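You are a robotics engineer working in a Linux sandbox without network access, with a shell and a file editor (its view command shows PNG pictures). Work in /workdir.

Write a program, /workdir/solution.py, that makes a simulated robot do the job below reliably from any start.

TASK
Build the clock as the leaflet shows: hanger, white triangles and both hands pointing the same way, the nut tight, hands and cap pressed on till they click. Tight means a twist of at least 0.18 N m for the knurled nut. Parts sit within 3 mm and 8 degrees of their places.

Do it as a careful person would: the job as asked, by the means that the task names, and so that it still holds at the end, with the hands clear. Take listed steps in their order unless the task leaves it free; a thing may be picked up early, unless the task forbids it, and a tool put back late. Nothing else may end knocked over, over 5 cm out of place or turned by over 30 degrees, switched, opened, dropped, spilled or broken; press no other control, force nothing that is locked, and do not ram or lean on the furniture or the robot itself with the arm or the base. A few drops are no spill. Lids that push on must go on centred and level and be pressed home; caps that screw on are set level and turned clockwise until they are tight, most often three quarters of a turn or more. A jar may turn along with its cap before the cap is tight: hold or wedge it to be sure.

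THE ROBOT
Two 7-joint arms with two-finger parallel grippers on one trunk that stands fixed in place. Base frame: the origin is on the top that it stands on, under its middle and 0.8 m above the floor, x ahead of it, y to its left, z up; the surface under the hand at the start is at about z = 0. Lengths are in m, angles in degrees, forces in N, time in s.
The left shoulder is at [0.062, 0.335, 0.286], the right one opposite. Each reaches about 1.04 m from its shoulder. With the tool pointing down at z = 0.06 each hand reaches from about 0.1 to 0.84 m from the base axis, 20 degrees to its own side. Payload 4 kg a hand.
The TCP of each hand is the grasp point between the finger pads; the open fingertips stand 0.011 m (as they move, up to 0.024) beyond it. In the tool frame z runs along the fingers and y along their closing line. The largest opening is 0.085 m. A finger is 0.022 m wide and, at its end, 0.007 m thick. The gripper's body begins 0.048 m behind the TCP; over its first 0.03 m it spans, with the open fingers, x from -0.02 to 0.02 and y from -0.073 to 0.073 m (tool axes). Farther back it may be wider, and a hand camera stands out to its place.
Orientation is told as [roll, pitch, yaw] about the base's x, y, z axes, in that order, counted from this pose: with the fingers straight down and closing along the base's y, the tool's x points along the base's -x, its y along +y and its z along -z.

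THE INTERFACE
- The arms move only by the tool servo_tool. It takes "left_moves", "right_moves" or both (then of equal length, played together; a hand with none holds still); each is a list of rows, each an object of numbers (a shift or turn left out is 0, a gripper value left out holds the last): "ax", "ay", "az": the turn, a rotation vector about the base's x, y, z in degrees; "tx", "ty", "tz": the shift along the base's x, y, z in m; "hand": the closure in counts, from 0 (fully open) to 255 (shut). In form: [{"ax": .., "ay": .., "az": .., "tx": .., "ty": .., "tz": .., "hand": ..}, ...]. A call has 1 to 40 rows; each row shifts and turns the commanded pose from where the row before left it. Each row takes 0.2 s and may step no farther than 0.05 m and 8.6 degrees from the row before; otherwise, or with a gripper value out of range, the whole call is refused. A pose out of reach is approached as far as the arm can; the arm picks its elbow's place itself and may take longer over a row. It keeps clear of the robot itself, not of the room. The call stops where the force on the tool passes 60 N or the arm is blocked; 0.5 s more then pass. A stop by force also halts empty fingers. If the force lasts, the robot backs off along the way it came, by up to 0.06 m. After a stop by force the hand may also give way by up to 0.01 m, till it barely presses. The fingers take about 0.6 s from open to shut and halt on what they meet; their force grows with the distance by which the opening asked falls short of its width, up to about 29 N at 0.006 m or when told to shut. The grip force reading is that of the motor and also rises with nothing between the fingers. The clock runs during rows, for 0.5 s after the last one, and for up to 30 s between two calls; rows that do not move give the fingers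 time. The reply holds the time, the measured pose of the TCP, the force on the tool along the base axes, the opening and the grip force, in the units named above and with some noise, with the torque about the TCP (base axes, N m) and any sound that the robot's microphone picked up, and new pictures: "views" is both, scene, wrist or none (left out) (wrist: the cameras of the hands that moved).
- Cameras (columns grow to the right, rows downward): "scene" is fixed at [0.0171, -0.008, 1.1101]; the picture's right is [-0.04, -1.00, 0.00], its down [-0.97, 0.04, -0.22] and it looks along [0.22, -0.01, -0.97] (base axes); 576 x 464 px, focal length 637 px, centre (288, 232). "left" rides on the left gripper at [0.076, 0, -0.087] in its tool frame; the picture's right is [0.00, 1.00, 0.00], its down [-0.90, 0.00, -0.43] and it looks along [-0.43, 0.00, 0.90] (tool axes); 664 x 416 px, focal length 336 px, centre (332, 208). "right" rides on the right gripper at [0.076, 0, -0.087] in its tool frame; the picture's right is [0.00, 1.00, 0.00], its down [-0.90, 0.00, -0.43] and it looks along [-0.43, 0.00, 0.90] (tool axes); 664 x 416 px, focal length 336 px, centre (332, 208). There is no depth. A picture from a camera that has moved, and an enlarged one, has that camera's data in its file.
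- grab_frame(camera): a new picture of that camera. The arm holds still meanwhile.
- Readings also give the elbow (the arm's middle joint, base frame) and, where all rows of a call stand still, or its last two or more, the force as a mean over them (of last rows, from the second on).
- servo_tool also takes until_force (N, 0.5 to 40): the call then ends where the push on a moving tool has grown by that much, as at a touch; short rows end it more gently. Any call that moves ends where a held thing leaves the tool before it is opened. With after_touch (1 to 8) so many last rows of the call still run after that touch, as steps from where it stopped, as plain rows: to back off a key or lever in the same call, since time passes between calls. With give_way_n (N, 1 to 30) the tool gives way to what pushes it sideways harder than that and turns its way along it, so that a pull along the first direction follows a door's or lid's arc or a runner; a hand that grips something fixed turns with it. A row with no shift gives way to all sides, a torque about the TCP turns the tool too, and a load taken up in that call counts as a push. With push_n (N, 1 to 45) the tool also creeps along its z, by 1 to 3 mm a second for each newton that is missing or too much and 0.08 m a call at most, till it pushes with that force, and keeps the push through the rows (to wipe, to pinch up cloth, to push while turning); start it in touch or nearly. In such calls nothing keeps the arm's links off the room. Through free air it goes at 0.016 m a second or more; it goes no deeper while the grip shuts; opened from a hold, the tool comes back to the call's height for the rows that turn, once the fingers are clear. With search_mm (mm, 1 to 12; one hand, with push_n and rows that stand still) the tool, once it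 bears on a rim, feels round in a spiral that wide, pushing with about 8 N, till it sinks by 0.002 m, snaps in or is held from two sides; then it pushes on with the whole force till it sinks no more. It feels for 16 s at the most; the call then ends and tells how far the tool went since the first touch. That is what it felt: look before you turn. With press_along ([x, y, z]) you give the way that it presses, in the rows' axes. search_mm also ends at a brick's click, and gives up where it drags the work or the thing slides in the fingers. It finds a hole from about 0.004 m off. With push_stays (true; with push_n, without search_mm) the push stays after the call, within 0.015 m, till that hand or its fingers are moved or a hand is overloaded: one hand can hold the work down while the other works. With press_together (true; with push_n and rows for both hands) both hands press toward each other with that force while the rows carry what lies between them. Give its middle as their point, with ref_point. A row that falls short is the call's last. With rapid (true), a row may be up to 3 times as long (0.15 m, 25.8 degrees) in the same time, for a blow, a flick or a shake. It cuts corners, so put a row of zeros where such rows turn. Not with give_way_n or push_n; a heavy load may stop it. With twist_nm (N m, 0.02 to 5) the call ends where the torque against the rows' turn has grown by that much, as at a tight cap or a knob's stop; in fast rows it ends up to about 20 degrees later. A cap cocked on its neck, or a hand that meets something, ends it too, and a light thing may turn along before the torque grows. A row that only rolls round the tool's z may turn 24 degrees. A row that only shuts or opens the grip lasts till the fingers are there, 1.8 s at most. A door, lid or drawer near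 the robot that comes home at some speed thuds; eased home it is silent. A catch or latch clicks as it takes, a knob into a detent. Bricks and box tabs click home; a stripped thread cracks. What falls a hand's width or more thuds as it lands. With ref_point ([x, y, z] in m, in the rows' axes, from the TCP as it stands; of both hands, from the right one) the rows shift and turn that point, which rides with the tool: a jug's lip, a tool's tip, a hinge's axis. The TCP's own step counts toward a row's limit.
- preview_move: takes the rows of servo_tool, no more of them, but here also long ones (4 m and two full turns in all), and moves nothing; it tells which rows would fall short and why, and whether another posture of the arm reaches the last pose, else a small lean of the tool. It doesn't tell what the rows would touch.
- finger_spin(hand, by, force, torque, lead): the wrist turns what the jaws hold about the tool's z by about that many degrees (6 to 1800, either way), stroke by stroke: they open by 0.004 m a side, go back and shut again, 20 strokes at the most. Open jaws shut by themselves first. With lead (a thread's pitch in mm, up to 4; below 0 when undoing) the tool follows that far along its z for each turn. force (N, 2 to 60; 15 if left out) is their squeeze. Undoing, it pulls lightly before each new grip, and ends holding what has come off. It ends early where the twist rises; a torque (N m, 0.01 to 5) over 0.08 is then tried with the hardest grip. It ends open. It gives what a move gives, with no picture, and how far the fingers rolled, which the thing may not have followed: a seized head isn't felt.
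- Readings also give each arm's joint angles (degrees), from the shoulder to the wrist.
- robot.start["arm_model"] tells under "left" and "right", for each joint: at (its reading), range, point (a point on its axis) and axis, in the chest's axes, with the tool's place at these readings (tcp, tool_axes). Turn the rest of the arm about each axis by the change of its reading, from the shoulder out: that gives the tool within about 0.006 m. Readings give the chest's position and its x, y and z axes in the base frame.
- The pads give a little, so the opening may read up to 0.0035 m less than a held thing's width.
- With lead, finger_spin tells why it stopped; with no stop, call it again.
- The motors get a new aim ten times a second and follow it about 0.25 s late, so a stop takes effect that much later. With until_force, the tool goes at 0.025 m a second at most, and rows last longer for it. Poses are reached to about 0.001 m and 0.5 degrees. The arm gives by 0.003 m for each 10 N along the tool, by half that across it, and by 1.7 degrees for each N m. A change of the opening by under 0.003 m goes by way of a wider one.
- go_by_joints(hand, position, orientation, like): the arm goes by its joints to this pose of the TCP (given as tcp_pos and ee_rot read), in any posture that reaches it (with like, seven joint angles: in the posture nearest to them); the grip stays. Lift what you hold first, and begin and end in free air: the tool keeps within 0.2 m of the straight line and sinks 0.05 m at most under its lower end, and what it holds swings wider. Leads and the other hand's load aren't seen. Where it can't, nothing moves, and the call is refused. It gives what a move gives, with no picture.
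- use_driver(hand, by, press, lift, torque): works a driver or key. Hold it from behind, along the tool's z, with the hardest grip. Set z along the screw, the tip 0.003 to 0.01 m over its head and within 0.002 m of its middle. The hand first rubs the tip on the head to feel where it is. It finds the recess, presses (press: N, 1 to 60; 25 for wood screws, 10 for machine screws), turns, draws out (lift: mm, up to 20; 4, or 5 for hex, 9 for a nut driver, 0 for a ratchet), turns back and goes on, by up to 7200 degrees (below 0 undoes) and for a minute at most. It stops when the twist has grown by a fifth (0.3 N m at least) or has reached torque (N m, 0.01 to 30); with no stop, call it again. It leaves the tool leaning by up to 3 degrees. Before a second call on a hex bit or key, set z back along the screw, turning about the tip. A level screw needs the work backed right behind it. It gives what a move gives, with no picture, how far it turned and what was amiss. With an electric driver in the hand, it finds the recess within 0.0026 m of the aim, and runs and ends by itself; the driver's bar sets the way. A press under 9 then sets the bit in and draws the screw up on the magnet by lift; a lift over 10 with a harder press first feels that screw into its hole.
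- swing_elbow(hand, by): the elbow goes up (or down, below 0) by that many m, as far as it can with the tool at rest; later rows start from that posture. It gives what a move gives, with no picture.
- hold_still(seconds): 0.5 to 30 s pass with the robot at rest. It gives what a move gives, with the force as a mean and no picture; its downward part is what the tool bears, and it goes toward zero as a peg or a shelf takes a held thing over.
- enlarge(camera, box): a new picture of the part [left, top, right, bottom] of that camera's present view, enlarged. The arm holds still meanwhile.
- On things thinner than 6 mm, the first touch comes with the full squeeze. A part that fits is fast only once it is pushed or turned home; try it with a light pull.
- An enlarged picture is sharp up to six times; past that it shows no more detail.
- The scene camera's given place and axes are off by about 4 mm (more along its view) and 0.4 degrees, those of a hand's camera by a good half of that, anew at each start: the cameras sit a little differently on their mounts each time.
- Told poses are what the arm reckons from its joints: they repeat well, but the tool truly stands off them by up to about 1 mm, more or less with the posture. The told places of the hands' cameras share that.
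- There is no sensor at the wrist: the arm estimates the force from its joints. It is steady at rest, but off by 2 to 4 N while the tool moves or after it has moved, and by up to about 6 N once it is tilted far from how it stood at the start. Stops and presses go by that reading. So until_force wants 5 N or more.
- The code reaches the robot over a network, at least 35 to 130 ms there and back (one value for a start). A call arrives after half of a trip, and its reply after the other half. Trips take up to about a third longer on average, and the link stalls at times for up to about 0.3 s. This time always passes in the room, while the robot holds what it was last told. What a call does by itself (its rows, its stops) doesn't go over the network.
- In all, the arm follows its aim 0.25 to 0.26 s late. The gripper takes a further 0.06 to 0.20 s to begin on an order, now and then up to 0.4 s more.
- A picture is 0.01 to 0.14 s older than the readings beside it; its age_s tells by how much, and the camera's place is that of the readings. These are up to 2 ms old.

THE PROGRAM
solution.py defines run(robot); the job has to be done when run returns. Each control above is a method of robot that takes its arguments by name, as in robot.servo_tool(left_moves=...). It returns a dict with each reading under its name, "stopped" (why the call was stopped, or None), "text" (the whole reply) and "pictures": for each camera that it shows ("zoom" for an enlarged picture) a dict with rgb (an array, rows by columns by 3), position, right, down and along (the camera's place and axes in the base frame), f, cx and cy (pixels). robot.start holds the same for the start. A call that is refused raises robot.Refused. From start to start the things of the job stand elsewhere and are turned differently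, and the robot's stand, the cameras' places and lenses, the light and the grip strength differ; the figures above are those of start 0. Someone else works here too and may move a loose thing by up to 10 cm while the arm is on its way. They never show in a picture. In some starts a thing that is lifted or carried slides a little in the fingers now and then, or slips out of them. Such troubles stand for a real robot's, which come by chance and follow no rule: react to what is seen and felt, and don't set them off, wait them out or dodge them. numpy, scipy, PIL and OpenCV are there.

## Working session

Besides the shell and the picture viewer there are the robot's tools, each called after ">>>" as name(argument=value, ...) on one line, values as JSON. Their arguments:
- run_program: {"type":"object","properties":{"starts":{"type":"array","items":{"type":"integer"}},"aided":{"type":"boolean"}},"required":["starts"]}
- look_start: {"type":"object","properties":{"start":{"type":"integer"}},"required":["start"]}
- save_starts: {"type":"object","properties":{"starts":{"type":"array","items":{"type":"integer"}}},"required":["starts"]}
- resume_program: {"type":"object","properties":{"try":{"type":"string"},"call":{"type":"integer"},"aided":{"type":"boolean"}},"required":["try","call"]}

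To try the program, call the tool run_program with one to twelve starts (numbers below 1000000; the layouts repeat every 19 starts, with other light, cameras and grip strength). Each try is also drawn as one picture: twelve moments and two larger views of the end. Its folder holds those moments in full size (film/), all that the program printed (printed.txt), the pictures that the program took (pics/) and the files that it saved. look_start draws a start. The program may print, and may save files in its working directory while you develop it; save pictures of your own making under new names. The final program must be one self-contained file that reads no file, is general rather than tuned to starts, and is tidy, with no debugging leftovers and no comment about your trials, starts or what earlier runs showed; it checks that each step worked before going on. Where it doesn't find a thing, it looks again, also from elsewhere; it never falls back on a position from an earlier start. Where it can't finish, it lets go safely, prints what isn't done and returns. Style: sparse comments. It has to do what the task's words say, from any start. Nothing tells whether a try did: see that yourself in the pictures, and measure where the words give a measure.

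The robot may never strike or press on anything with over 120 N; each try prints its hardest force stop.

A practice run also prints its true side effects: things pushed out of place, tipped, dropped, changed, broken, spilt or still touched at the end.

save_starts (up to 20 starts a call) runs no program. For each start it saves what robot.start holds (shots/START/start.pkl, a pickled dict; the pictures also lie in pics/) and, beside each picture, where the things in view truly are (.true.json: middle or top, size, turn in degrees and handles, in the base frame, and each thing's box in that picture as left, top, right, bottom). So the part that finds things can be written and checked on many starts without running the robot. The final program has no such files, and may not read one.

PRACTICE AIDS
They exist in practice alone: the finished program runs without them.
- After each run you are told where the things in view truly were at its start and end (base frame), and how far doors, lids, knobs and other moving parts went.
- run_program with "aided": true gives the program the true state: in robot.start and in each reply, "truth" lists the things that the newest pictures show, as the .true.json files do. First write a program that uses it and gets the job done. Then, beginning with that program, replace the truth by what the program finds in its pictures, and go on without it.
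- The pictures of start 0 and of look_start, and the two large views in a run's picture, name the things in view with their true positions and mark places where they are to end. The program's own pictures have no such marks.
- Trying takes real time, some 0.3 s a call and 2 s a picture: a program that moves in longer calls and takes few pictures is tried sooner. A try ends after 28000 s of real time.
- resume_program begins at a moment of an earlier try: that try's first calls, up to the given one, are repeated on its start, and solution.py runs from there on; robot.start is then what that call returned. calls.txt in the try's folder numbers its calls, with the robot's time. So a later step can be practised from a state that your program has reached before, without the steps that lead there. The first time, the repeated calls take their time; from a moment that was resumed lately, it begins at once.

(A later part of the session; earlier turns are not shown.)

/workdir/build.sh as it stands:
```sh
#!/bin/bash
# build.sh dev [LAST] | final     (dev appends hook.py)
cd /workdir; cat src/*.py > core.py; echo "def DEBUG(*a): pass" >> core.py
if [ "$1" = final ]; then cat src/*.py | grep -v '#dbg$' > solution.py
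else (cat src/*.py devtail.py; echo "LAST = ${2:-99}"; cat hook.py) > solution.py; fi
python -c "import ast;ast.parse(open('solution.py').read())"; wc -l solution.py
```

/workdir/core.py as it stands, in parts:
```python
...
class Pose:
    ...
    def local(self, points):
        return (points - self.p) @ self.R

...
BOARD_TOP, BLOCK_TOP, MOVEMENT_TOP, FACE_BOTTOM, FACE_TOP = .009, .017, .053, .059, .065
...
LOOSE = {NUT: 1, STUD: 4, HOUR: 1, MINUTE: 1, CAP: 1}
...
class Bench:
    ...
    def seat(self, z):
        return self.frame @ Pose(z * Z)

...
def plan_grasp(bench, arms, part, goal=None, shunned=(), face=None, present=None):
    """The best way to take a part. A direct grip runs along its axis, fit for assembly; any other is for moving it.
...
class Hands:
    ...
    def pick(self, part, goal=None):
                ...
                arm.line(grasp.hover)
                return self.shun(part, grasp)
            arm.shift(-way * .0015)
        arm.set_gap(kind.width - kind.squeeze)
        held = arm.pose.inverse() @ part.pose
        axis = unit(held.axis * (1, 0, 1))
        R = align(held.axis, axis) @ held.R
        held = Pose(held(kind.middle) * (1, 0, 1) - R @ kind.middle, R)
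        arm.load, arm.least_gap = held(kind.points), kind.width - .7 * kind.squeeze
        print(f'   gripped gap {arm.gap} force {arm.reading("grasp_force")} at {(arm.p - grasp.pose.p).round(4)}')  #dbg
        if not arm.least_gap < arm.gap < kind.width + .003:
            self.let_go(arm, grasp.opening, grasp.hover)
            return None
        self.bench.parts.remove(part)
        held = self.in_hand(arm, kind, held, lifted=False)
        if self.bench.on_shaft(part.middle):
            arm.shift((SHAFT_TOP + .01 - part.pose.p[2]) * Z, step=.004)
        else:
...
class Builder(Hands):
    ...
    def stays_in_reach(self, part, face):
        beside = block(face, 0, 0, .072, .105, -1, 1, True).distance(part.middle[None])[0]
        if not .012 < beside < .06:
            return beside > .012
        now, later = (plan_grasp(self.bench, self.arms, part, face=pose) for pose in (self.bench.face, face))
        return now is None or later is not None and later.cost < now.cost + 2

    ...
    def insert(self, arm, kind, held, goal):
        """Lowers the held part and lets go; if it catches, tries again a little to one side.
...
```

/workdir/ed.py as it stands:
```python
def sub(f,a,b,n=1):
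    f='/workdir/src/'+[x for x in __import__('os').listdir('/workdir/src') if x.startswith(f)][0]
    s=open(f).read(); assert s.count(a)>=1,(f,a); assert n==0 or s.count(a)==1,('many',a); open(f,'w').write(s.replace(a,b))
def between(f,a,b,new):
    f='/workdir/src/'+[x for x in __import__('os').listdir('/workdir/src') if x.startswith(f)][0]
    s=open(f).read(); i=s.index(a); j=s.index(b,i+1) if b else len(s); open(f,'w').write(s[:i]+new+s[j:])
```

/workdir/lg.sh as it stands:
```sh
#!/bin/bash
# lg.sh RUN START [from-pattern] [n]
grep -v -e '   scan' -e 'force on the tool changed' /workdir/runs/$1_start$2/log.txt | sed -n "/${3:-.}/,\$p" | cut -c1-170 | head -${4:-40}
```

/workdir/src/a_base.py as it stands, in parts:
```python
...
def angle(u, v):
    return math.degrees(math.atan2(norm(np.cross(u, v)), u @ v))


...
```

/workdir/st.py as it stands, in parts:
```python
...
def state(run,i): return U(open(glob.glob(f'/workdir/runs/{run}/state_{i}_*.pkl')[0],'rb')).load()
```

>>> run_program(starts=[114,115,116,117,118,120,121,122,123,125,127,128])

```text
start 114: the program crashed; ended at 266 s after 170 calls; force stops 0; side effects: ck washer is still touched; picture: runs/030_start114/film.png
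truly, at the start (base frame, m): clock hanger middle [0.453, -0.145, 0.018], turned 0.0 degrees; rubber washer middle [0.217, -0.03, 0.019], turned -90.0 degrees; poured clock face middle [0.4, 0.09, 0.062], turned -90.0 degrees; steel washer middle [0.217, -0.095, 0.018], turned -90.0 degrees; hour stud middle [0.306, -0.312, 0.017], turned -80.0 degrees; hour stud middle [0.145, -0.177, 0.008], turned -132.0 degrees; hour stud middle [0.258, -0.191, 0.017], turned -126.0 degrees; hour stud middle [0.184, -0.3, 0.017], turned -132.0 degrees; knurled nut middle [0.309, 0.148, 0.014], turned 6.0 degrees; minute hand middle [0.234, 0.272, 0.005], turned 96.0 degrees; clock leaflet middle [0.595, -0.05, 0.133], turned -90.0 degrees; cup of yellow paint middle [0.435, -0.475, 0.024], turned -160.0 degrees; cup of purple paint middle [0.345, -0.48, 0.024], turned -159.0 degrees; mixing cup middle [0.485, -0.585, 0.043], turned -90.0 degrees; jar of black paint middle [0.757, -0.018, 0.048], turned -68.0 degrees; blower switch middle [0.49, 0.296, 0.043], slid to 0.0 (shut 0.0, open 0.009)
truly, at the end (base frame, m): clock hanger middle [0.357, -0.109, 0.054], turned -90.0 degrees; rubber washer middle [0.334, -0.109, 0.057], turned -90.0 degrees; poured clock face middle [0.334, -0.109, 0.062], turned -90.0 degrees; steel washer middle [0.255, 0.03, 0.113], turned -70.0 degrees; hour stud middle [0.306, -0.312, 0.017], turned -80.0 degrees; hour stud middle [0.145, -0.177, 0.008], turned -132.0 degrees; hour stud middle [0.258, -0.191, 0.017], turned -126.0 degrees; hour stud middle [0.184, -0.3, 0.017], turned -132.0 degrees; knurled nut middle [0.309, 0.148, 0.014], turned 6.0 degrees; hour hand middle [0.09, 0.015, 0.005], turned -121.0 degrees; minute hand middle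 [0.234, 0.272, 0.005], turned 96.0 degrees; centre cap middle [0.114, -0.266, 0.006], turned 102.0 degrees; clock kit board middle [0.335, -0.06, 0.03], turned -90.0 degrees; clock movement middle [0.334, -0.109, 0.07], turned -90.0 degrees; cup of black paint middle [0.235, -0.495, 0.043], turned -90.0 degrees; clock leaflet middle [0.595, -0.05, 0.133], turned -90.0 degrees
truly, parts that move: blower switch slides from 0 (shut) to 9 (open) mm: 0 at the start, 0 to 0 on the way, 0 at the end
FAILED steel washer TypeError("can't multiply sequence by non-int of type 'numpy.bool'")
Traceback (most recent call last):
  File "solution.py", line 2055, in run
    b.stand_clear()
    ~~~~~~~~~~~~~^^
  File "solution.py", line 1999, in stand_clear
    self.set_down(arm, *arm.holding)
    ~~~~~~~~~~~~~^^^^^^^^^^^^^^^^^^^
  File "solution.py", line 1393, in set_down
    before, held = held, self.in_hand(arm, kind, held)
                         ~~~~~~~~~~~~^^^^^^^^^^^^^^^^^
  File "solution.py", line 1298, in in_hand
    print(f'   hand {kind.name} was {(was.p*1e3).round(1)} now {(held.p*1e3).round(1)} steady z{a.p[2]*1e3:.1f} s{steady.support:.2f} free z{b.p[2]*1e3:.1f} s{free.support:.2f} turn {angle(a.axis, b.axis):.1f}{"!" * turned} gap {arm.gap}')  #dbg
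                                                                                                                                                                                                                  ~~~~^~~~~~~~
TypeError: can't multiply sequence by non-int of type 'numpy.bool'

start 115: the program crashed; ended at 144 s after 105 calls; force stops 0; side effects: ck pad is still touched; picture: runs/030_start115/film.png
truly, at the start (base frame, m): clock hanger middle [0.453, -0.195, 0.018], turned 0.0 degrees; rubber washer middle [0.217, -0.08, 0.019], turned -90.0 degrees; poured clock face middle [0.4, 0.04, 0.062], turned -90.0 degrees; steel washer middle [0.217, -0.145, 0.018], turned -90.0 degrees; hour stud middle [0.154, -0.167, 0.008], turned 69.0 degrees; hour stud middle [0.239, -0.325, 0.017], turned 40.0 degrees; hour stud middle [0.286, -0.041, 0.017], turned -112.0 degrees; hour stud middle [0.434, -0.11, 0.017], turned -91.0 degrees; knurled nut middle [0.268, -0.255, 0.014], turned 81.0 degrees; hour hand middle [0.092, 0.123, 0.005], turned -7.0 degrees; minute hand middle [0.249, 0.093, 0.014], turned -1.0 degrees; centre cap middle [0.338, -0.29, 0.015], turned 29.0 degrees; clock leaflet middle [0.595, -0.1, 0.133], turned -90.0 degrees; cup of magenta paint middle [0.416, -0.422, 0.024], turned -90.0 degrees; cup of white paint middle [0.328, -0.436, 0.024], turned -50.0 degrees; cup of yellow paint middle [0.435, -0.525, 0.024], turned -160.0 degrees
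truly, at the end (base frame, m): clock hanger middle [0.357, -0.161, 0.054], turned -90.0 degrees; rubber washer middle [0.216, 0.0, 0.115], turned -109.0 degrees; poured clock face middle [0.4, 0.04, 0.062], turned -90.0 degrees; steel washer middle [0.217, -0.145, 0.018], turned -90.0 degrees; hour stud middle [0.154, -0.167, 0.008], turned 69.0 degrees; hour stud middle [0.239, -0.325, 0.017], turned 40.0 degrees; hour stud middle [0.286, -0.041, 0.017], turned -112.0 degrees; hour stud middle [0.434, -0.11, 0.017], turned -91.0 degrees; knurled nut middle [0.268, -0.255, 0.014], turned 81.0 degrees; hour hand middle [0.092, 0.123, 0.005], turned -7.0 degrees; minute hand middle [0.249, 0.093, 0.014], turned -1.0 degrees; centre cap middle [0.338, -0.29, 0.015], turned 29.0 degrees; clock kit board middle [0.335, -0.11, 0.03], turned -90.0 degrees; clock movement middle [0.334, -0.161, 0.07], turned -90.0 degrees; wet coaster middle [0.285, 0.485, 0.063], turned 70.0 degrees; yoghurt pot middle [0.285, 0.485, 0.03], turned 30.0 degrees
truly, parts that move: blower switch slides from 0 (shut) to 9 (open) mm: 0 at the start, 0 to 0 on the way, 0 at the end
FAILED rubber washer TypeError("can't multiply sequence by non-int of type 'numpy.bool'")
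Traceback (most recent call last):
  File "solution.py", line 2055, in run
    b.stand_clear()
    ~~~~~~~~~~~~~^^
  File "solution.py", line 1999, in stand_clear
    self.set_down(arm, *arm.holding)
    ~~~~~~~~~~~~~^^^^^^^^^^^^^^^^^^^
  File "solution.py", line 1393, in set_down
    before, held = held, self.in_hand(arm, kind, held)
                         ~~~~~~~~~~~~^^^^^^^^^^^^^^^^^
  File "solution.py", line 1298, in in_hand
    print(f'   hand {kind.name} was {(was.p*1e3).round(1)} now {(held.p*1e3).round(1)} steady z{a.p[2]*1e3:.1f} s{steady.support:.2f} free z{b.p[2]*1e3:.1f} s{free.support:.2f} turn {angle(a.axis, b.axis):.1f}{"!" * turned} gap {arm.gap}')  #dbg
                                                                                                                                                                                                                  ~~~~^~~~~~~~
TypeError: can't multiply sequence by non-int of type 'numpy.bool'

start 116: the program crashed; ended at 275 s after 189 calls; force stops 0; side effects: ck washer is still touched; picture: runs/030_start116/film.png
truly, at the start (base frame, m): clock hanger middle [0.403, -0.095, 0.018], turned 0.0 degrees; rubber washer middle [0.167, 0.02, 0.019], turned -90.0 degrees; poured clock face middle [0.35, 0.14, 0.062], turned -90.0 degrees; steel washer middle [0.167, -0.045, 0.018], turned -90.0 degrees; hour stud middle [0.12, -0.199, 0.008], turned 105.0 degrees; hour stud middle [0.136, -0.269, 0.017], turned -8.0 degrees; hour stud middle [0.34, -0.182, 0.017], turned 150.0 degrees; hour stud middle [0.238, -0.239, 0.017], turned 30.0 degrees; knurled nut middle [0.404, -0.177, 0.014], turned 178.0 degrees; hour hand middle [0.122, -0.115, 0.008], turned 176.0 degrees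; minute hand middle [0.383, -0.015, 0.014], turned -56.0 degrees; centre cap middle [0.248, 0.113, 0.015], turned -10.0 degrees; mixing cup middle [0.435, -0.535, 0.043], turned -90.0 degrees; kitchen roll middle [0.685, -0.6, 0.115], turned -90.0 degrees; sponge middle [0.524, -0.439, 0.016]; stick pot middle [0.65, -0.44, 0.049], turned -90.0 degrees
truly, at the end (base frame, m): clock hanger middle [0.308, -0.061, 0.054], turned -90.0 degrees; rubber washer middle [0.285, -0.061, 0.057], turned -107.0 degrees; poured clock face middle [0.284, -0.061, 0.062], turned -91.0 degrees; steel washer middle [0.165, -0.161, 0.114], turned -71.0 degrees; hour stud middle [0.12, -0.199, 0.008], turned 105.0 degrees; hour stud middle [0.136, -0.269, 0.017], turned -8.0 degrees; hour stud middle [0.34, -0.182, 0.017], turned 150.0 degrees; hour stud middle [0.238, -0.239, 0.017], turned 30.0 degrees; knurled nut middle [0.404, -0.177, 0.014], turned 178.0 degrees; hour hand middle [0.122, -0.115, 0.008], turned 176.0 degrees; minute hand middle [0.206, 0.118, 0.014], turned -48.0 degrees; centre cap middle [0.248, 0.113, 0.015], turned -10.0 degrees; clock movement middle [0.284, -0.061, 0.07], turned -90.0 degrees; spare paint cup middle [0.206, -0.339, 0.024], turned -90.0 degrees; clock kit board middle [0.285, -0.01, 0.03], turned -90.0 degrees; cup of white paint middle [0.278, -0.336, 0.024], turned -50.0 degrees
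truly, parts that move: blower switch slides from 0 (shut) to 9 (open) mm: 0 at the start, 0 to 0 on the way, 0 at the end
FAILED steel washer TypeError("can't multiply sequence by non-int of type 'numpy.bool'")
Traceback (most recent call last):
  File "solution.py", line 2055, in run
    b.stand_clear()
    ~~~~~~~~~~~~~^^
  File "solution.py", line 1999, in stand_clear
    self.set_down(arm, *arm.holding)
    ~~~~~~~~~~~~~^^^^^^^^^^^^^^^^^^^
  File "solution.py", line 1393, in set_down
    before, held = held, self.in_hand(arm, kind, held)
                         ~~~~~~~~~~~~^^^^^^^^^^^^^^^^^
  File "solution.py", line 1298, in in_hand
    print(f'   hand {kind.name} was {(was.p*1e3).round(1)} now {(held.p*1e3).round(1)} steady z{a.p[2]*1e3:.1f} s{steady.support:.2f} free z{b.p[2]*1e3:.1f} s{free.support:.2f} turn {angle(a.axis, b.axis):.1f}{"!" * turned} gap {arm.gap}')  #dbg
                                                                                                                                                                                                                  ~~~~^~~~~~~~
TypeError: can't multiply sequence by non-int of type 'numpy.bool'

start 117: the program crashed; ended at 158 s after 117 calls; force stops 0; side effects: ck pad is still touched; picture: runs/030_start117/film.png
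truly, at the start (base frame, m): clock hanger middle [0.453, -0.095, 0.018], turned 0.0 degrees; rubber washer middle [0.217, 0.02, 0.019], turned -90.0 degrees; poured clock face middle [0.4, 0.14, 0.062], turned -90.0 degrees; steel washer middle [0.217, -0.045, 0.018], turned -90.0 degrees; hour stud middle [0.197, -0.146, 0.017], turned 158.0 degrees; hour stud middle [0.208, -0.086, 0.017], turned 41.0 degrees; hour stud middle [0.372, -0.148, 0.017], turned -54.0 degrees; hour stud middle [0.426, 0.006, 0.017], turned 11.0 degrees; knurled nut middle [0.458, -0.273, 0.012], turned 94.0 degrees; hour hand middle [0.288, 0.14, 0.014], turned -66.0 degrees; minute hand middle [0.185, 0.168, 0.014], turned 106.0 degrees; cup of magenta paint middle [0.416, -0.322, 0.024], turned -90.0 degrees; cup of yellow paint middle [0.435, -0.425, 0.024], turned -160.0 degrees; cup of white paint middle [0.328, -0.336, 0.024], turned -50.0 degrees; clock movement middle [0.335, -0.06, 0.07], turned -90.0 degrees; cup of purple paint middle [0.345, -0.43, 0.024], turned -159.0 degrees
truly, at the end (base frame, m): clock hanger middle [0.359, -0.059, 0.054], turned -90.0 degrees; rubber washer middle [0.434, -0.179, 0.114], turned -108.0 degrees; poured clock face middle [0.4, 0.14, 0.062], turned -90.0 degrees; steel washer middle [0.217, -0.045, 0.018], turned -90.0 degrees; hour stud middle [0.197, -0.146, 0.017], turned 158.0 degrees; hour stud middle [0.208, -0.086, 0.017], turned 41.0 degrees; hour stud middle [0.372, -0.148, 0.017], turned -54.0 degrees; hour stud middle [0.426, 0.006, 0.017], turned 11.0 degrees; knurled nut middle [0.458, -0.273, 0.012], turned 94.0 degrees; hour hand middle [0.288, 0.14, 0.014], turned -66.0 degrees; minute hand middle [0.185, 0.168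, 0.014], turned 106.0 degrees; centre cap middle [0.127, -0.178, 0.006], turned -95.0 degrees; clock movement middle [0.336, -0.059, 0.07], turned -90.0 degrees; cup of magenta paint middle [0.416, -0.322, 0.024], turned -90.0 degrees; cup of white paint middle [0.328, -0.336, 0.024], turned -50.0 degrees; clock kit board middle [0.335, -0.01, 0.03], turned -90.0 degrees
truly, parts that move: blower switch slides from 0 (shut) to 9 (open) mm: 0 at the start, 0 to 0 on the way, 0 at the end
FAILED rubber washer TypeError("can't multiply sequence by non-int of type 'numpy.bool'")
Traceback (most recent call last):
  File "solution.py", line 2055, in run
    b.stand_clear()
    ~~~~~~~~~~~~~^^
  File "solution.py", line 1999, in stand_clear
    self.set_down(arm, *arm.holding)
    ~~~~~~~~~~~~~^^^^^^^^^^^^^^^^^^^
  File "solution.py", line 1393, in set_down
    before, held = held, self.in_hand(arm, kind, held)
                         ~~~~~~~~~~~~^^^^^^^^^^^^^^^^^
  File "solution.py", line 1298, in in_hand
    print(f'   hand {kind.name} was {(was.p*1e3).round(1)} now {(held.p*1e3).round(1)} steady z{a.p[2]*1e3:.1f} s{steady.support:.2f} free z{b.p[2]*1e3:.1f} s{free.support:.2f} turn {angle(a.axis, b.axis):.1f}{"!" * turned} gap {arm.gap}')  #dbg
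                                                                                                                                                                                                                  ~~~~^~~~~~~~
TypeError: can't multiply sequence by non-int of type 'numpy.bool'

start 118: the program crashed; ended at 137 s after 90 calls; force stops 0; side effects: ck pad is still touched; picture: runs/030_start118/film.png
truly, at the start (base frame, m): clock hanger middle [0.403, -0.045, 0.018], turned 0.0 degrees; rubber washer middle [0.167, 0.07, 0.019], turned -90.0 degrees; poured clock face middle [0.35, 0.19, 0.062], turned -90.0 degrees; steel washer middle [0.167, 0.005, 0.018], turned -90.0 degrees; hour stud middle [0.293, 0.091, 0.017], turned 54.0 degrees; hour stud middle [0.346, -0.12, 0.017], turned 125.0 degrees; hour stud middle [0.252, -0.135, 0.017], turned -53.0 degrees; hour hand middle [0.143, 0.35, 0.005], turned 1.0 degrees; centre cap middle [0.163, -0.051, 0.015], turned -146.0 degrees; blower switch middle [0.44, 0.396, 0.043], slid to 0.0 (shut 0.0, open 0.009); jar lid middle [0.686, 0.395, 0.092], turned -74.0 degrees; clock movement middle [0.285, -0.01, 0.07], turned -90.0 degrees; clock leaflet middle [0.545, 0.05, 0.133], turned -90.0 degrees; mini blower middle [0.412, 0.445, 0.024], turned -90.0 degrees; jar lid middle [0.71, 0.312, 0.092], turned -101.0 degrees; clock kit board middle [0.285, 0.04, 0.03], turned -90.0 degrees
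truly, at the end (base frame, m): clock hanger middle [0.308, -0.011, 0.054], turned -90.0 degrees; rubber washer middle [0.208, 0.131, 0.116], turned -89.0 degrees; poured clock face middle [0.35, 0.19, 0.062], turned -90.0 degrees; steel washer middle [0.167, 0.005, 0.018], turned -90.0 degrees; hour stud middle [0.293, 0.091, 0.017], turned 54.0 degrees; hour stud middle [0.346, -0.12, 0.017], turned 125.0 degrees; hour stud middle [0.074, -0.057, 0.006], turned 173.0 degrees; hour stud middle [0.252, -0.135, 0.017], turned -53.0 degrees; knurled nut middle [0.068, -0.113, 0.005], turned 61.0 degrees; hour hand middle [0.143, 0.35, 0.005], turned 1.0 degrees; minute hand middle [0.154, 0.227, 0.014], turned -134.0 degrees; centre cap middle [0.163, -0.051, 0.015], turned -146.0 degrees; clock kit board middle [0.285, 0.04, 0.03], turned -90.0 degrees; clock movement middle [0.285, -0.01, 0.07], turned -90.0 degrees; wet coaster middle [0.245, 0.505, 0.063], turned 110.0 degrees; wet coaster middle [0.235, 0.635, 0.063], turned 70.0 degrees
truly, parts that move: blower switch slides from 0 (shut) to 9 (open) mm: 0 at the start, 0 to 0 on the way, 0 at the end
FAILED rubber washer TypeError("can't multiply sequence by non-int of type 'numpy.bool'")
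Traceback (most recent call last):
  File "solution.py", line 2055, in run
    b.stand_clear()
    ~~~~~~~~~~~~~^^
  File "solution.py", line 1999, in stand_clear
    self.set_down(arm, *arm.holding)
    ~~~~~~~~~~~~~^^^^^^^^^^^^^^^^^^^
  File "solution.py", line 1393, in set_down
    before, held = held, self.in_hand(arm, kind, held)
                         ~~~~~~~~~~~~^^^^^^^^^^^^^^^^^
  File "solution.py", line 1298, in in_hand
    print(f'   hand {kind.name} was {(was.p*1e3).round(1)} now {(held.p*1e3).round(1)} steady z{a.p[2]*1e3:.1f} s{steady.support:.2f} free z{b.p[2]*1e3:.1f} s{free.support:.2f} turn {angle(a.axis, b.axis):.1f}{"!" * turned} gap {arm.gap}')  #dbg
                                                                                                                                                                                                                  ~~~~^~~~~~~~
TypeError: can't multiply sequence by non-int of type 'numpy.bool'

start 120: the program ran to its end; ended at 162 s after 110 calls; force stops 0; side effects: none; picture: runs/030_start120/film.png
truly, at the start (base frame, m): clock hanger middle [0.453, -0.045, 0.018], turned 0.0 degrees; rubber washer middle [0.217, 0.07, 0.019], turned -90.0 degrees; poured clock face middle [0.4, 0.19, 0.062], turned -90.0 degrees; steel washer middle [0.217, 0.005, 0.018], turned -90.0 degrees; hour stud middle [0.474, -0.141, 0.017], turned -20.0 degrees; hour stud middle [0.351, -0.126, 0.017], turned 14.0 degrees; hour stud middle [0.269, 0.13, 0.017], turned 97.0 degrees; hour stud middle [0.351, 0.086, 0.017], turned -78.0 degrees; knurled nut middle [0.182, -0.11, 0.014], turned 151.0 degrees; hour hand middle [0.129, -0.055, 0.005], turned 99.0 degrees; minute hand middle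 [0.146, 0.201, 0.005], turned -125.0 degrees; centre cap middle [0.377, -0.213, 0.015], turned -4.0 degrees; blower switch middle [0.49, 0.395, 0.043], slid to 0.0 (shut 0.0, open 0.009); clock leaflet middle [0.595, 0.05, 0.133], turned -90.0 degrees; mini blower middle [0.463, 0.444, 0.024], turned -90.0 degrees; jar lid middle [0.76, 0.312, 0.092], turned -101.0 degrees
truly, at the end (base frame, m): clock hanger middle [0.359, -0.01, 0.054], turned -90.0 degrees; rubber washer middle [0.235, 0.189, 0.011], turned -102.0 degrees; poured clock face middle [0.4, 0.19, 0.062], turned -90.0 degrees; steel washer middle [0.217, 0.005, 0.018], turned -90.0 degrees; hour stud middle [0.474, -0.141, 0.017], turned -20.0 degrees; hour stud middle [0.351, -0.126, 0.017], turned 14.0 degrees; hour stud middle [0.269, 0.13, 0.017], turned 97.0 degrees; hour stud middle [0.351, 0.086, 0.017], turned -78.0 degrees; knurled nut middle [0.182, -0.11, 0.014], turned 151.0 degrees; hour hand middle [0.129, -0.055, 0.005], turned 99.0 degrees; minute hand middle [0.146, 0.201, 0.005], turned -125.0 degrees; centre cap middle [0.377, -0.213, 0.015], turned -4.0 degrees; wet coaster middle [0.295, 0.505, 0.063], turned 110.0 degrees; wet coaster middle [0.285, 0.635, 0.063], turned 70.0 degrees; yoghurt pot middle [0.295, 0.505, 0.03], turned 30.0 degrees; kitchen scale tare button middle [0.204, -0.625, 0.019], slid to -0.0 (shut 0.0, open 0.002)
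truly, parts that move: blower switch slides from 0 (shut) to 9 (open) mm: 0 at the start, 0 to 0 on the way, 0 at the end; kitchen scale tare button slides from 0 (shut) to 2 (open) mm: -0 at the start, -0 to -0 on the way, -0 at the end
FAILED rubber washer TypeError("can't multiply sequence by non-int of type 'numpy.bool'")

start 121: the program ran to its end; ended at 195 s after 135 calls; force stops 0; side effects: none; picture: runs/030_start121/film.png
truly, at the start (base frame, m): clock hanger middle [0.453, 0.005, 0.018], turned 0.0 degrees; rubber washer middle [0.217, 0.12, 0.019], turned -90.0 degrees; poured clock face middle [0.4, 0.24, 0.062], turned -90.0 degrees; steel washer middle [0.217, 0.055, 0.018], turned -90.0 degrees; hour stud middle [0.136, -0.102, 0.008], turned 156.0 degrees; hour stud middle [0.19, 0.176, 0.017], turned -84.0 degrees; hour stud middle [0.26, 0.033, 0.017], turned 45.0 degrees; hour stud middle [0.339, 0.111, 0.017], turned -175.0 degrees; knurled nut middle [0.265, 0.104, 0.014], turned -146.0 degrees; minute hand middle [0.101, -0.007, 0.005], turned 131.0 degrees; centre cap middle [0.183, 0.044, 0.015], turned -109.0 degrees; clock movement middle [0.335, 0.04, 0.07], turned -90.0 degrees; blower switch middle [0.49, 0.446, 0.043], slid to 0.0 (shut 0.0, open 0.009); clock leaflet middle [0.595, 0.1, 0.133], turned -90.0 degrees; cup of magenta paint middle [0.416, -0.222, 0.024], turned -90.0 degrees; cup of white paint middle [0.328, -0.236, 0.024], turned -50.0 degrees
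truly, at the end (base frame, m): clock hanger middle [0.359, 0.04, 0.054], turned -90.0 degrees; rubber washer middle [0.336, 0.04, 0.057], turned -90.0 degrees; poured clock face middle [0.4, 0.24, 0.062], turned -90.0 degrees; steel washer middle [0.217, 0.055, 0.018], turned -90.0 degrees; hour stud middle [0.136, -0.102, 0.008], turned 156.0 degrees; hour stud middle [0.19, 0.176, 0.017], turned -84.0 degrees; hour stud middle [0.217, -0.04, 0.017], turned 23.0 degrees; hour stud middle [0.339, 0.111, 0.017], turned -175.0 degrees; knurled nut middle [0.265, 0.104, 0.014], turned -146.0 degrees; hour hand middle [0.068, 0.056, 0.005], turned 120.0 degrees; minute hand middle [0.101, -0.007, 0.005], turned 131.0 degrees; centre cap middle [0.183, 0.044, 0.015], turned -109.0 degrees; wet coaster middle [0.295, 0.555, 0.063], turned 110.0 degrees; wet coaster middle [0.285, 0.685, 0.063], turned 70.0 degrees; kitchen scale tare button middle [0.204, -0.575, 0.019], slid to -0.0 (shut 0.0, open 0.002); yoghurt pot middle [0.295, 0.555, 0.03], turned 30.0 degrees
truly, parts that move: blower switch slides from 0 (shut) to 9 (open) mm: 0 at the start, 0 to 0 on the way, 0 at the end; kitchen scale tare button slides from 0 (shut) to 2 (open) mm: -0 at the start, -0 to -0 on the way, -0 at the end
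FAILED clearing round the movement Failed('the stud lies where no hand can take it')

start 122: the program crashed; ended at 149 s after 107 calls; force stops 0; side effects: ck pad is still touched; picture: runs/030_start122/film.png
truly, at the start (base frame, m): clock hanger middle [0.453, -0.195, 0.018], turned 0.0 degrees; rubber washer middle [0.217, -0.08, 0.019], turned -90.0 degrees; poured clock face middle [0.4, 0.04, 0.062], turned -90.0 degrees; steel washer middle [0.217, -0.145, 0.018], turned -90.0 degrees; hour stud middle [0.182, -0.126, 0.017], turned -59.0 degrees; hour stud middle [0.419, -0.192, 0.017], turned 69.0 degrees; hour stud middle [0.407, -0.265, 0.017], turned -36.0 degrees; hour stud middle [0.315, -0.014, 0.017], turned -170.0 degrees; knurled nut middle [0.269, -0.025, 0.014], turned -76.0 degrees; hour hand middle [0.108, 0.098, 0.005], turned 59.0 degrees; minute hand middle [0.181, 0.02, 0.015], turned -143.0 degrees; centre cap middle [0.27, -0.193, 0.015], turned -7.0 degrees; cup of magenta paint middle [0.416, -0.422, 0.024], turned -90.0 degrees; cup of yellow paint middle [0.435, -0.525, 0.024], turned -160.0 degrees; cup of white paint middle [0.328, -0.436, 0.024], turned -50.0 degrees; cup of purple paint middle [0.345, -0.53, 0.024], turned -159.0 degrees
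truly, at the end (base frame, m): clock hanger middle [0.357, -0.16, 0.054], turned -90.0 degrees; rubber washer middle [0.26, 0.038, 0.117], turned -108.0 degrees; poured clock face middle [0.4, 0.04, 0.062], turned -90.0 degrees; steel washer middle [0.217, -0.145, 0.018], turned -90.0 degrees; hour stud middle [0.182, -0.126, 0.017], turned -59.0 degrees; hour stud middle [0.419, -0.192, 0.017], turned 69.0 degrees; hour stud middle [0.407, -0.265, 0.017], turned -36.0 degrees; hour stud middle [0.315, -0.014, 0.017], turned -170.0 degrees; knurled nut middle [0.269, -0.025, 0.014], turned -76.0 degrees; hour hand middle [0.108, 0.098, 0.005], turned 59.0 degrees; minute hand middle [0.181, 0.02, 0.015], turned -143.0 degrees; centre cap middle [0.27, -0.193, 0.015], turned -7.0 degrees; clock kit board middle [0.335, -0.11, 0.03], turned -90.0 degrees; clock movement middle [0.334, -0.16, 0.07], turned -90.0 degrees; wet coaster middle [0.285, 0.485, 0.063], turned 70.0 degrees; blower switch middle [0.49, 0.245, 0.043], slid to 0.0 (shut 0.0, open 0.009)
truly, parts that move: blower switch slides from 0 (shut) to 9 (open) mm: 0 at the start, 0 to 0 on the way, 0 at the end
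FAILED rubber washer TypeError("can't multiply sequence by non-int of type 'numpy.bool'")
Traceback (most recent call last):
  File "solution.py", line 2055, in run
    b.stand_clear()
    ~~~~~~~~~~~~~^^
  File "solution.py", line 1999, in stand_clear
    self.set_down(arm, *arm.holding)
    ~~~~~~~~~~~~~^^^^^^^^^^^^^^^^^^^
  File "solution.py", line 1393, in set_down
    before, held = held, self.in_hand(arm, kind, held)
                         ~~~~~~~~~~~~^^^^^^^^^^^^^^^^^
  File "solution.py", line 1298, in in_hand
    print(f'   hand {kind.name} was {(was.p*1e3).round(1)} now {(held.p*1e3).round(1)} steady z{a.p[2]*1e3:.1f} s{steady.support:.2f} free z{b.p[2]*1e3:.1f} s{free.support:.2f} turn {angle(a.axis, b.axis):.1f}{"!" * turned} gap {arm.gap}')  #dbg
                                                                                                                                                                                                                  ~~~~^~~~~~~~
TypeError: can't multiply sequence by non-int of type 'numpy.bool'

start 123: the program crashed; ended at 150 s after 106 calls; force stops 0; side effects: ck pad is still touched; picture: runs/030_start123/film.png
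truly, at the start (base frame, m): clock hanger middle [0.403, -0.145, 0.018], turned 0.0 degrees; rubber washer middle [0.167, -0.03, 0.019], turned -90.0 degrees; poured clock face middle [0.35, 0.09, 0.062], turned -90.0 degrees; steel washer middle [0.167, -0.095, 0.018], turned -90.0 degrees; hour stud middle [0.271, 0.0, 0.017], turned 36.0 degrees; hour stud middle [0.351, -0.095, 0.017], turned -133.0 degrees; hour stud middle [0.093, -0.254, 0.008], turned 45.0 degrees; hour stud middle [0.21, -0.15, 0.017], turned 140.0 degrees; knurled nut middle [0.262, 0.127, 0.014], turned 48.0 degrees; hour hand middle [0.139, 0.189, 0.014], turned -45.0 degrees; minute hand middle [0.06, -0.093, 0.005], turned -179.0 degrees; centre cap middle [0.38, -0.031, 0.015], turned -62.0 degrees; clock leaflet middle [0.545, -0.05, 0.133], turned -90.0 degrees; cup of yellow paint middle [0.385, -0.475, 0.024], turned -160.0 degrees; mixing cup middle [0.435, -0.585, 0.043], turned -90.0 degrees; cup of magenta paint middle [0.366, -0.372, 0.024], turned -90.0 degrees
truly, at the end (base frame, m): clock hanger middle [0.309, -0.11, 0.054], turned -90.0 degrees; rubber washer middle [0.204, 0.031, 0.113], turned -101.0 degrees; poured clock face middle [0.35, 0.09, 0.062], turned -90.0 degrees; steel washer middle [0.167, -0.095, 0.018], turned -90.0 degrees; hour stud middle [0.271, 0.0, 0.017], turned 36.0 degrees; hour stud middle [0.351, -0.095, 0.017], turned -133.0 degrees; hour stud middle [0.093, -0.254, 0.008], turned 45.0 degrees; hour stud middle [0.21, -0.15, 0.017], turned 140.0 degrees; knurled nut middle [0.262, 0.127, 0.014], turned 48.0 degrees; hour hand middle [0.139, 0.189, 0.014], turned -45.0 degrees; minute hand middle [0.06, -0.093, 0.005], turned -179.0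 degrees; centre cap middle [0.38, -0.031, 0.015], turned -62.0 degrees; clock kit board middle [0.285, -0.06, 0.03], turned -90.0 degrees; clock movement middle [0.286, -0.11, 0.07], turned -90.0 degrees; wet coaster middle [0.235, 0.535, 0.063], turned 70.0 degrees; yoghurt pot middle [0.235, 0.535, 0.03], turned 30.0 degrees
truly, parts that move: blower switch slides from 0 (shut) to 9 (open) mm: 0 at the start, 0 to 0 on the way, 0 at the end
FAILED rubber washer TypeError("can't multiply sequence by non-int of type 'numpy.bool'")
Traceback (most recent call last):
  File "solution.py", line 2055, in run
    b.stand_clear()
    ~~~~~~~~~~~~~^^
  File "solution.py", line 1999, in stand_clear
    self.set_down(arm, *arm.holding)
    ~~~~~~~~~~~~~^^^^^^^^^^^^^^^^^^^
  File "solution.py", line 1393, in set_down
    before, held = held, self.in_hand(arm, kind, held)
                         ~~~~~~~~~~~~^^^^^^^^^^^^^^^^^
  File "solution.py", line 1298, in in_hand
    print(f'   hand {kind.name} was {(was.p*1e3).round(1)} now {(held.p*1e3).round(1)} steady z{a.p[2]*1e3:.1f} s{steady.support:.2f} free z{b.p[2]*1e3:.1f} s{free.support:.2f} turn {angle(a.axis, b.axis):.1f}{"!" * turned} gap {arm.gap}')  #dbg
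                                                                                                                                                                                                                  ~~~~^~~~~~~~
TypeError: can't multiply sequence by non-int of type 'numpy.bool'

start 125: the program ran to its end; ended at 263 s after 187 calls; force stops 0; side effects: none; picture: runs/030_start125/film.png
truly, at the start (base frame, m): clock hanger middle [0.453, -0.195, 0.018], turned 0.0 degrees; rubber washer middle [0.217, -0.08, 0.019], turned -90.0 degrees; poured clock face middle [0.4, 0.04, 0.062], turned -90.0 degrees; steel washer middle [0.217, -0.145, 0.018], turned -90.0 degrees; hour stud middle [0.352, -0.083, 0.017], turned 100.0 degrees; hour stud middle [0.2, -0.401, 0.008], turned -171.0 degrees; hour stud middle [0.166, -0.158, 0.008], turned -131.0 degrees; hour stud middle [0.38, -0.362, 0.017], turned 137.0 degrees; knurled nut middle [0.451, -0.321, 0.014], turned -48.0 degrees; hour hand middle [0.304, -0.044, 0.014], turned 93.0 degrees; minute hand middle [0.106, -0.118, 0.005], turned 101.0 degrees; centre cap middle [0.416, -0.151, 0.015], turned -15.0 degrees; clock leaflet middle [0.595, -0.1, 0.133], turned -90.0 degrees; cup of magenta paint middle [0.416, -0.422, 0.024], turned -90.0 degrees; cup of yellow paint middle [0.435, -0.525, 0.024], turned -160.0 degrees; cup of white paint middle [0.328, -0.436, 0.024], turned -50.0 degrees
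truly, at the end (base frame, m): clock hanger middle [0.358, -0.159, 0.054], turned -90.0 degrees; rubber washer middle [0.334, -0.16, 0.057], turned -89.0 degrees; poured clock face middle [0.4, 0.04, 0.062], turned -90.0 degrees; steel washer middle [0.217, -0.145, 0.018], turned -90.0 degrees; hour stud middle [0.255, 0.021, 0.017], turned 109.0 degrees; hour stud middle [0.2, -0.401, 0.008], turned -171.0 degrees; hour stud middle [0.166, -0.158, 0.008], turned -131.0 degrees; hour stud middle [0.38, -0.362, 0.017], turned 137.0 degrees; knurled nut middle [0.451, -0.321, 0.014], turned -48.0 degrees; hour hand middle [0.304, -0.044, 0.014], turned 93.0 degrees; minute hand middle [0.106, -0.118, 0.005], turned 101.0 degrees; centre cap middle [0.423, -0.278, 0.015], turned -21.0 degrees; wet coaster middle [0.285, 0.485, 0.063], turned 70.0 degrees; cup of black paint middle [0.235, -0.545, 0.043], turned -90.0 degrees; yoghurt pot middle [0.285, 0.485, 0.03], turned 30.0 degrees; spare paint cup middle [0.256, -0.439, 0.024], turned -90.0 degrees
truly, parts that move: blower switch slides from 0 (shut) to 9 (open) mm: 0 at the start, 0 to 0 on the way, 0 at the end
FAILED clearing round the movement TypeError("can't multiply sequence by non-int of type 'numpy.bool'")

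start 127: the program crashed; ended at 192 s after 132 calls; force stops 0; side effects: ck stud1 is still touched; picture: runs/030_start127/film.png
truly, at the start (base frame, m): clock hanger middle [0.403, -0.045, 0.018], turned 0.0 degrees; rubber washer middle [0.167, 0.07, 0.019], turned -90.0 degrees; poured clock face middle [0.35, 0.19, 0.062], turned -90.0 degrees; steel washer middle [0.167, 0.005, 0.018], turned -90.0 degrees; hour stud middle [0.267, -0.128, 0.017], turned -136.0 degrees; hour stud middle [0.349, 0.029, 0.017], turned 80.0 degrees; hour stud middle [0.404, -0.128, 0.017], turned 167.0 degrees; knurled nut middle [0.081, -0.036, 0.005], turned -29.0 degrees; hour hand middle [0.298, 0.373, 0.005], turned 103.0 degrees; minute hand middle [0.22, 0.089, 0.014], turned 166.0 degrees; centre cap middle [0.08, 0.096, 0.006], turned 72.0 degrees; blower switch middle [0.44, 0.395, 0.043], slid to 0.0 (shut 0.0, open 0.009); mini blower middle [0.413, 0.444, 0.024], turned -90.0 degrees; clock leaflet middle [0.545, 0.05, 0.133], turned -90.0 degrees; wet coaster middle [0.245, 0.505, 0.063], turned 110.0 degrees; yoghurt pot middle [0.245, 0.505, 0.03], turned 30.0 degrees
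truly, at the end (base frame, m): clock hanger middle [0.309, -0.009, 0.054], turned -90.0 degrees; rubber washer middle [0.286, -0.01, 0.057], turned -128.0 degrees; poured clock face middle [0.35, 0.19, 0.062], turned -90.0 degrees; steel washer middle [0.167, 0.005, 0.018], turned -90.0 degrees; hour stud middle [0.267, -0.128, 0.017], turned -136.0 degrees; hour stud middle [0.204, 0.17, 0.108], turned 71.0 degrees; hour stud middle [0.081, 0.011, 0.008], turned 116.0 degrees; hour stud middle [0.404, -0.128, 0.017], turned 167.0 degrees; knurled nut middle [0.081, -0.036, 0.005], turned -29.0 degrees; hour hand middle [0.298, 0.373, 0.005], turned 103.0 degrees; minute hand middle [0.22, 0.089, 0.014], turned 166.0 degrees; centre cap middle [0.08, 0.096, 0.006], turned 72.0 degrees; clock kit board middle [0.285, 0.04, 0.03], turned -90.0 degrees; clock movement middle [0.286, -0.01, 0.07], turned -90.0 degrees; wet coaster middle [0.245, 0.505, 0.063], turned 110.0 degrees; wet coaster middle [0.235, 0.635, 0.063], turned 70.0 degrees
truly, parts that move: blower switch slides from 0 (shut) to 9 (open) mm: 0 at the start, 0 to 0 on the way, 0 at the end
FAILED clearing round the movement TypeError("can't multiply sequence by non-int of type 'numpy.bool'")
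Traceback (most recent call last):
  File "solution.py", line 2055, in run
    b.stand_clear()
    ~~~~~~~~~~~~~^^
  File "solution.py", line 1999, in stand_clear
    self.set_down(arm, *arm.holding)
    ~~~~~~~~~~~~~^^^^^^^^^^^^^^^^^^^
  File "solution.py", line 1393, in set_down
    before, held = held, self.in_hand(arm, kind, held)
                         ~~~~~~~~~~~~^^^^^^^^^^^^^^^^^
  File "solution.py", line 1298, in in_hand
    print(f'   hand {kind.name} was {(was.p*1e3).round(1)} now {(held.p*1e3).round(1)} steady z{a.p[2]*1e3:.1f} s{steady.support:.2f} free z{b.p[2]*1e3:.1f} s{free.support:.2f} turn {angle(a.axis, b.axis):.1f}{"!" * turned} gap {arm.gap}')  #dbg
                                                                                                                                                                                                                  ~~~~^~~~~~~~
TypeError: can't multiply sequence by non-int of type 'numpy.bool'

start 128: the program crashed; ended at 371 s after 237 calls; force stops 0; side effects: ck washer is still touched; picture: runs/030_start128/film.png
truly, at the start (base frame, m): clock hanger middle [0.453, -0.095, 0.018], turned 0.0 degrees; rubber washer middle [0.217, 0.02, 0.019], turned -90.0 degrees; poured clock face middle [0.4, 0.14, 0.062], turned -90.0 degrees; steel washer middle [0.217, -0.045, 0.018], turned -90.0 degrees; hour stud middle [0.334, -0.152, 0.017], turned -170.0 degrees; hour stud middle [0.418, -0.07, 0.017], turned -121.0 degrees; hour stud middle [0.366, -0.178, 0.017], turned 165.0 degrees; hour stud middle [0.262, -0.122, 0.017], turned 115.0 degrees; knurled nut middle [0.019, 0.079, 0.005], turned -146.0 degrees; hour hand middle [0.257, 0.312, 0.005], turned 137.0 degrees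; minute hand middle [0.201, 0.145, 0.014], turned -133.0 degrees; centre cap middle [0.146, -0.066, 0.006], turned -143.0 degrees; clock movement middle [0.335, -0.06, 0.07], turned -90.0 degrees; clock leaflet middle [0.595, 0.0, 0.133], turned -90.0 degrees; blower switch middle [0.49, 0.345, 0.043], slid to 0.0 (shut 0.0, open 0.009); cup of magenta paint middle [0.416, -0.322, 0.024], turned -90.0 degrees
truly, at the end (base frame, m): clock hanger middle [0.358, -0.06, 0.054], turned -90.0 degrees; rubber washer middle [0.335, -0.06, 0.057], turned -74.0 degrees; poured clock face middle [0.335, -0.06, 0.062], turned -90.0 degrees; steel washer middle [0.216, -0.044, 0.14], turned -90.0 degrees; hour stud middle [0.215, -0.118, 0.017], turned -168.0 degrees; hour stud middle [0.434, -0.179, 0.017], turned -135.0 degrees; hour stud middle [0.366, -0.178, 0.017], turned 165.0 degrees; hour stud middle [0.256, 0.08, 0.017], turned 114.0 degrees; knurled nut middle [0.019, 0.079, 0.005], turned -146.0 degrees; hour hand middle [0.257, 0.312, 0.005], turned 137.0 degrees; minute hand middle [0.201, 0.145, 0.014], turned -133.0 degrees; centre cap middle [0.146, -0.066, 0.006], turned -143.0 degrees; clock movement middle [0.335, -0.06, 0.07], turned -90.0 degrees; clock kit board middle [0.335, -0.01, 0.03], turned -90.0 degrees; cup of black paint middle [0.235, -0.445, 0.043], turned -90.0 degrees; spare paint cup middle [0.256, -0.339, 0.024], turned -90.0 degrees
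truly, parts that move: blower switch slides from 0 (shut) to 9 (open) mm: 0 at the start, 0 to 0 on the way, 0 at the end
FAILED steel washer TypeError("can't multiply sequence by non-int of type 'numpy.bool'")
Traceback (most recent call last):
  File "solution.py", line 2055, in run
    b.stand_clear()
    ~~~~~~~~~~~~~^^
  File "solution.py", line 1999, in stand_clear
    self.set_down(arm, *arm.holding)
    ~~~~~~~~~~~~~^^^^^^^^^^^^^^^^^^^
TypeError: Value after * must be an iterable, not NoneType
```

```bash
cd /workdir; cat > /tmp/e2.py <<'EOF'
from ed import *
sub('e_hands', '{"!" * turned}', '{"!" * bool(turned)}')
sub('e_hands', """        arm.load, arm.least_gap = held(kind.points), kind.width - .7 * kind.squeeze
""", """        arm.load, arm.holding, arm.least_gap = held(kind.points), (kind, held), kind.width - .7 * kind.squeeze
""")
EOF
python /tmp/e2.py; ./lg.sh 030 121 . 80
```

```text
   movement [0.449 0.003 0.053] [ 0.45  -0.016  0.053] s0.31
   movement [0.334 0.038 0.053] [0.332 0.039 0.052] s0.86
  mount [ 1.15 -2.4  -2.5   0.05 -0.13  0.23] [0.3355 0.0393 0.053 ] 0.09 [array([ 75.6,  -0.1, -86.7]), array([ 75.4,   0.4, -86.4]), array([ 75.5,   0. , -86.6]), array
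  mount [ 0.86 -1.29 -1.8   0.13 -0.02  0.2 ] [0.3358 0.0406 0.053 ] 0.02 [array([ 74.4,   0.5, -87.3]), array([ 77.2,  -0.4, -87.2]), array([ 76.8,  -0.5, -87.3]), array
  part hanger [ 0.4536 -0.0185  0.017 ] 0 1.0
  part rubber washer [0.2174 0.1191 0.017 ] 0 1.0
  part steel washer [0.2175 0.0541 0.017 ] 0 1.0
  part minute hand [0.1218 0.0088 0.    ] 0 0.7
  part hour hand [0.0814 0.0628 0.    ] 0 0.81
  part stud [ 0.1367 -0.1029  0.    ] 0 0.82
  part stud [0.1898 0.1751 0.009 ] 0 0.9
  part stud [0.2603 0.0325 0.009 ] 0 0.88
  part stud [0.3386 0.1103 0.009 ] 0 0.88
  part cap [0.1835 0.0429 0.009 ] 0 0.87
  part knurled nut [0.2661 0.1033 0.009 ] 0 0.71
DONE finding the parts 81.3 128 cpu 5
  grasp hanger right cost 0.8 direct True slant 0 yaw 90 open 0.037 p [ 0.4536 -0.0145  0.0385]
   spot hanger [ 0.4542 -0.0175  0.017 ] s0.95 t0
  grasp hanger right cost 0.7 direct True slant 0 yaw 90 open 0.037 p [ 0.4542 -0.0135  0.0385]
   spot hanger [ 0.4537 -0.0176  0.017 ] s0.92 t0
   gripped gap 0.024 force 32.3 at [-0.0001  0.0001  0.0002]
   hand hanger was [-4.1  0.  21.7] now [-3.9 -0.1 21.7] steady z21.8 s0.82 free z21.8 s0.82 turn 0.2 gap 0.024
   hand hanger was [-3.9 -0.1 21.7] now [-3.8 -0.  21.7] steady z22.2 s0.82 free z22.3 s0.84 turn 0.8 gap 0.024
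   shaft [ 0.33  0.16 -0.  ] yaw -0.07 s0.81
   hand hanger was [-3.8 -0.  21.7] now [-4.  -0.1 21.7] steady z21.9 s0.76 free z21.4 s0.76 turn 0.8 gap 0.024
   stir from [0.27 0.04] to -4.2 F [ 1.  -0.4 -1.2] gap 0.024
   insert (0, 0) short 0.5 rise 1.8 off [ 0.17 -0.76] F [ 0.2 -0.2  0. ] gap 0.024 []
  seated hanger off [ 0.6 -0.7  0. ] yaw 0.5 tilt 0.1 [0.87 0.54 0.32 0.29 0.34]
DONE hanger 120.4 200 cpu 7
  grasp rubber washer right cost 0.3 direct True slant 0 yaw 0 open 0.047 p [0.2174 0.1191 0.0393]
   spot rubber washer [0.2181 0.1205 0.017 ] s0.88 t0
  grasp rubber washer right cost 0.3 direct True slant 0 yaw -0 open 0.047 p [0.2181 0.1205 0.0393]
   spot rubber washer [0.2183 0.1205 0.017 ] s0.78 t0
   gripped gap 0.0339 force 17.8 at [-0.0001 -0.0004 -0.0005]
   hand rubber washer was [ 0.1 -0.  21.8] now [-0.5  0.1 21.8] steady z21.8 s0.73 free z23.9 s0.78 turn 1.8 gap 0.0339
   hand rubber washer was [-0.5  0.1 21.8] now [-0.7 -0.4 21.8] steady z21.9 s0.70 free z23.0 s0.73 turn 0.9 gap 0.0339
   shaft [ 0.42  0.05 -0.01] yaw -0.20 s0.79
   hand rubber washer was [-0.7 -0.4 21.8] now [-0.6 -0.1 21.8] steady z21.9 s0.70 free z23.7 s0.78 turn 1.5 gap 0.0339
   stir from [ 0.61 -0.18] to -4.8 F [-1.5  0.9  0.2] gap 0.0339
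   insert (0, 0) short -0.1 rise 0.0 off [ 0.21 -0.28] F [-0.6  0.5  0.2] gap 0.0339 []
  seated rubber washer off [ 0.9 -0.5  0.2] yaw -0.0 tilt 0.2 [0.7  0.5  0.3  0.13 0.07]
DONE rubber washer 155.7 266 cpu 8
  grasp stud right cost 0.6 direct True slant 0 yaw 170 open 0.027 p [0.2603 0.0325 0.0404]
   spot stud [0.261  0.0336 0.009 ] s0.92 t0
  grasp stud right cost 0.5 direct True slant 0 yaw 170 open 0.027 p [0.261  0.0336 0.0404]
   spot stud [0.2609 0.0339 0.009 ] s0.96 t0
   gripped gap 0.0141 force 25.3 at [-0.0003  0.0006  0.    ]
   hand stud was [-0.3 -0.  31.4] now [ 1.3 -0.4 31.4] steady z31.5 s0.67 free z31.9 s0.65 turn 0.2 gap 0.0141
   hand stud was [ 1.3 -0.4 31.4] now [ 1.2 -0.6 31.4] steady z31.3 s0.65 free z30.8 s0.67 turn 0.7 gap 0.0141
   hand stud was [ 1.2 -0.6 31.4] now [ 1.3 -0.4 31.4] steady z31.4 s0.66 free z32.5 s0.67 turn 0.3 gap 0.0141
  set down stud [ 0.2162 -0.0398  0.01  ] tilt 0 short 0.0010
Traceback (most recent call last):
  File "solution.py", line 2048, in run
    try: step()
         ~~~~^^
  File "solution.py", line 1528, in clear_the_way
    self.move_aside(covered)
    ~~~~~~~~~~~~~~~^^^^^^^^^
  File "solution.py", line 1418, in move_aside
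    if taken := self.pick(part):
                ~~~~~~~~~^^^^^^
  File "solution.py", line 1311, in pick
    return self.make_room(part)
           ~~~~~~~~~~~~~~^^^^^^
  File "solution.py", line 1379, in make_room
    raise Failed(f'the {part.kind.name} lies where no hand can take it')
<run_path>.Failed: the stud lies where no hand can take it
```

```bash
cd /workdir; cat st.py; ./build.sh dev 99; cat > /tmp/t1.py <<'EOF'
import sys; sys.path.insert(0,'/workdir')
from st import *
b = state('030_start121', 3)
bench=b.bench
print(bench.frame.p, bench.frame.yaw)
for part in bench.parts:
    if part.kind in LOOSE:
        g = plan_grasp(bench, b.arms, part)
        print(part.kind.name, bench.frame.local(part.middle).round(4), g and (round(g.cost,1), g.direct, round(g.pose.yaw), round(angle(-g.pose.axis,Z))), b.stays_in_reach(part, bench.seat(FACE_BOTTOM)))
EOF
python /tmp/t1.py; ls runs/030_start121/pics | head -30
```

```text
import sys,pickle,glob; sys.path.insert(0,'/workdir')
import core; from core import *
np.set_printoptions(precision=4,suppress=True,linewidth=200)
class U(pickle.Unpickler):
    def persistent_load(s,k): return None if k=='robot' else getattr(core,k)
def state(run,i): return U(open(glob.glob(f'/workdir/runs/{run}/state_{i}_*.pkl')[0],'rb')).load()
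2056 solution.py
[0.3363 0.0395 0.    ] 0.09494333169263755
minute hand [-0.2146 -0.0304  0.005 ] (np.float64(1.7), True, 11, 9) True
hour hand [-0.2549  0.0237  0.005 ] (np.float64(2.8), True, 71, 9) True
stud [-0.1998 -0.1421  0.008 ] (np.float64(1.2), True, -170, 0) True
stud [-0.1462  0.1359  0.017 ] (np.float64(0.4), True, 0, 0) True
stud [-0.076  -0.0069  0.017 ] (np.float64(0.6), True, 170, 0) False
stud [0.0024 0.0708 0.017 ] None False
cap [-0.1528  0.0037  0.0145] (np.float64(0.3), True, 10, 0) True
knurled nut [-0.0701  0.0639  0.0135] (np.float64(0.3), True, -10, 0) False
000_left.json
000_left.png
000_right.json
000_right.png
000_scene.json
000_scene.png
006_left.json
006_left.png
007_zoom.json
007_zoom.png
008_zoom.json
008_zoom.png
011_zoom.json
011_zoom.png
015_zoom.json
015_zoom.png
019_zoom.json
019_zoom.png
022_left.json
022_left.png
023_zoom.json
023_zoom.png
024_zoom.json
024_zoom.png
025_zoom.json
025_zoom.png
026_zoom.json
026_zoom.png
027_zoom.json
027_zoom.png
```

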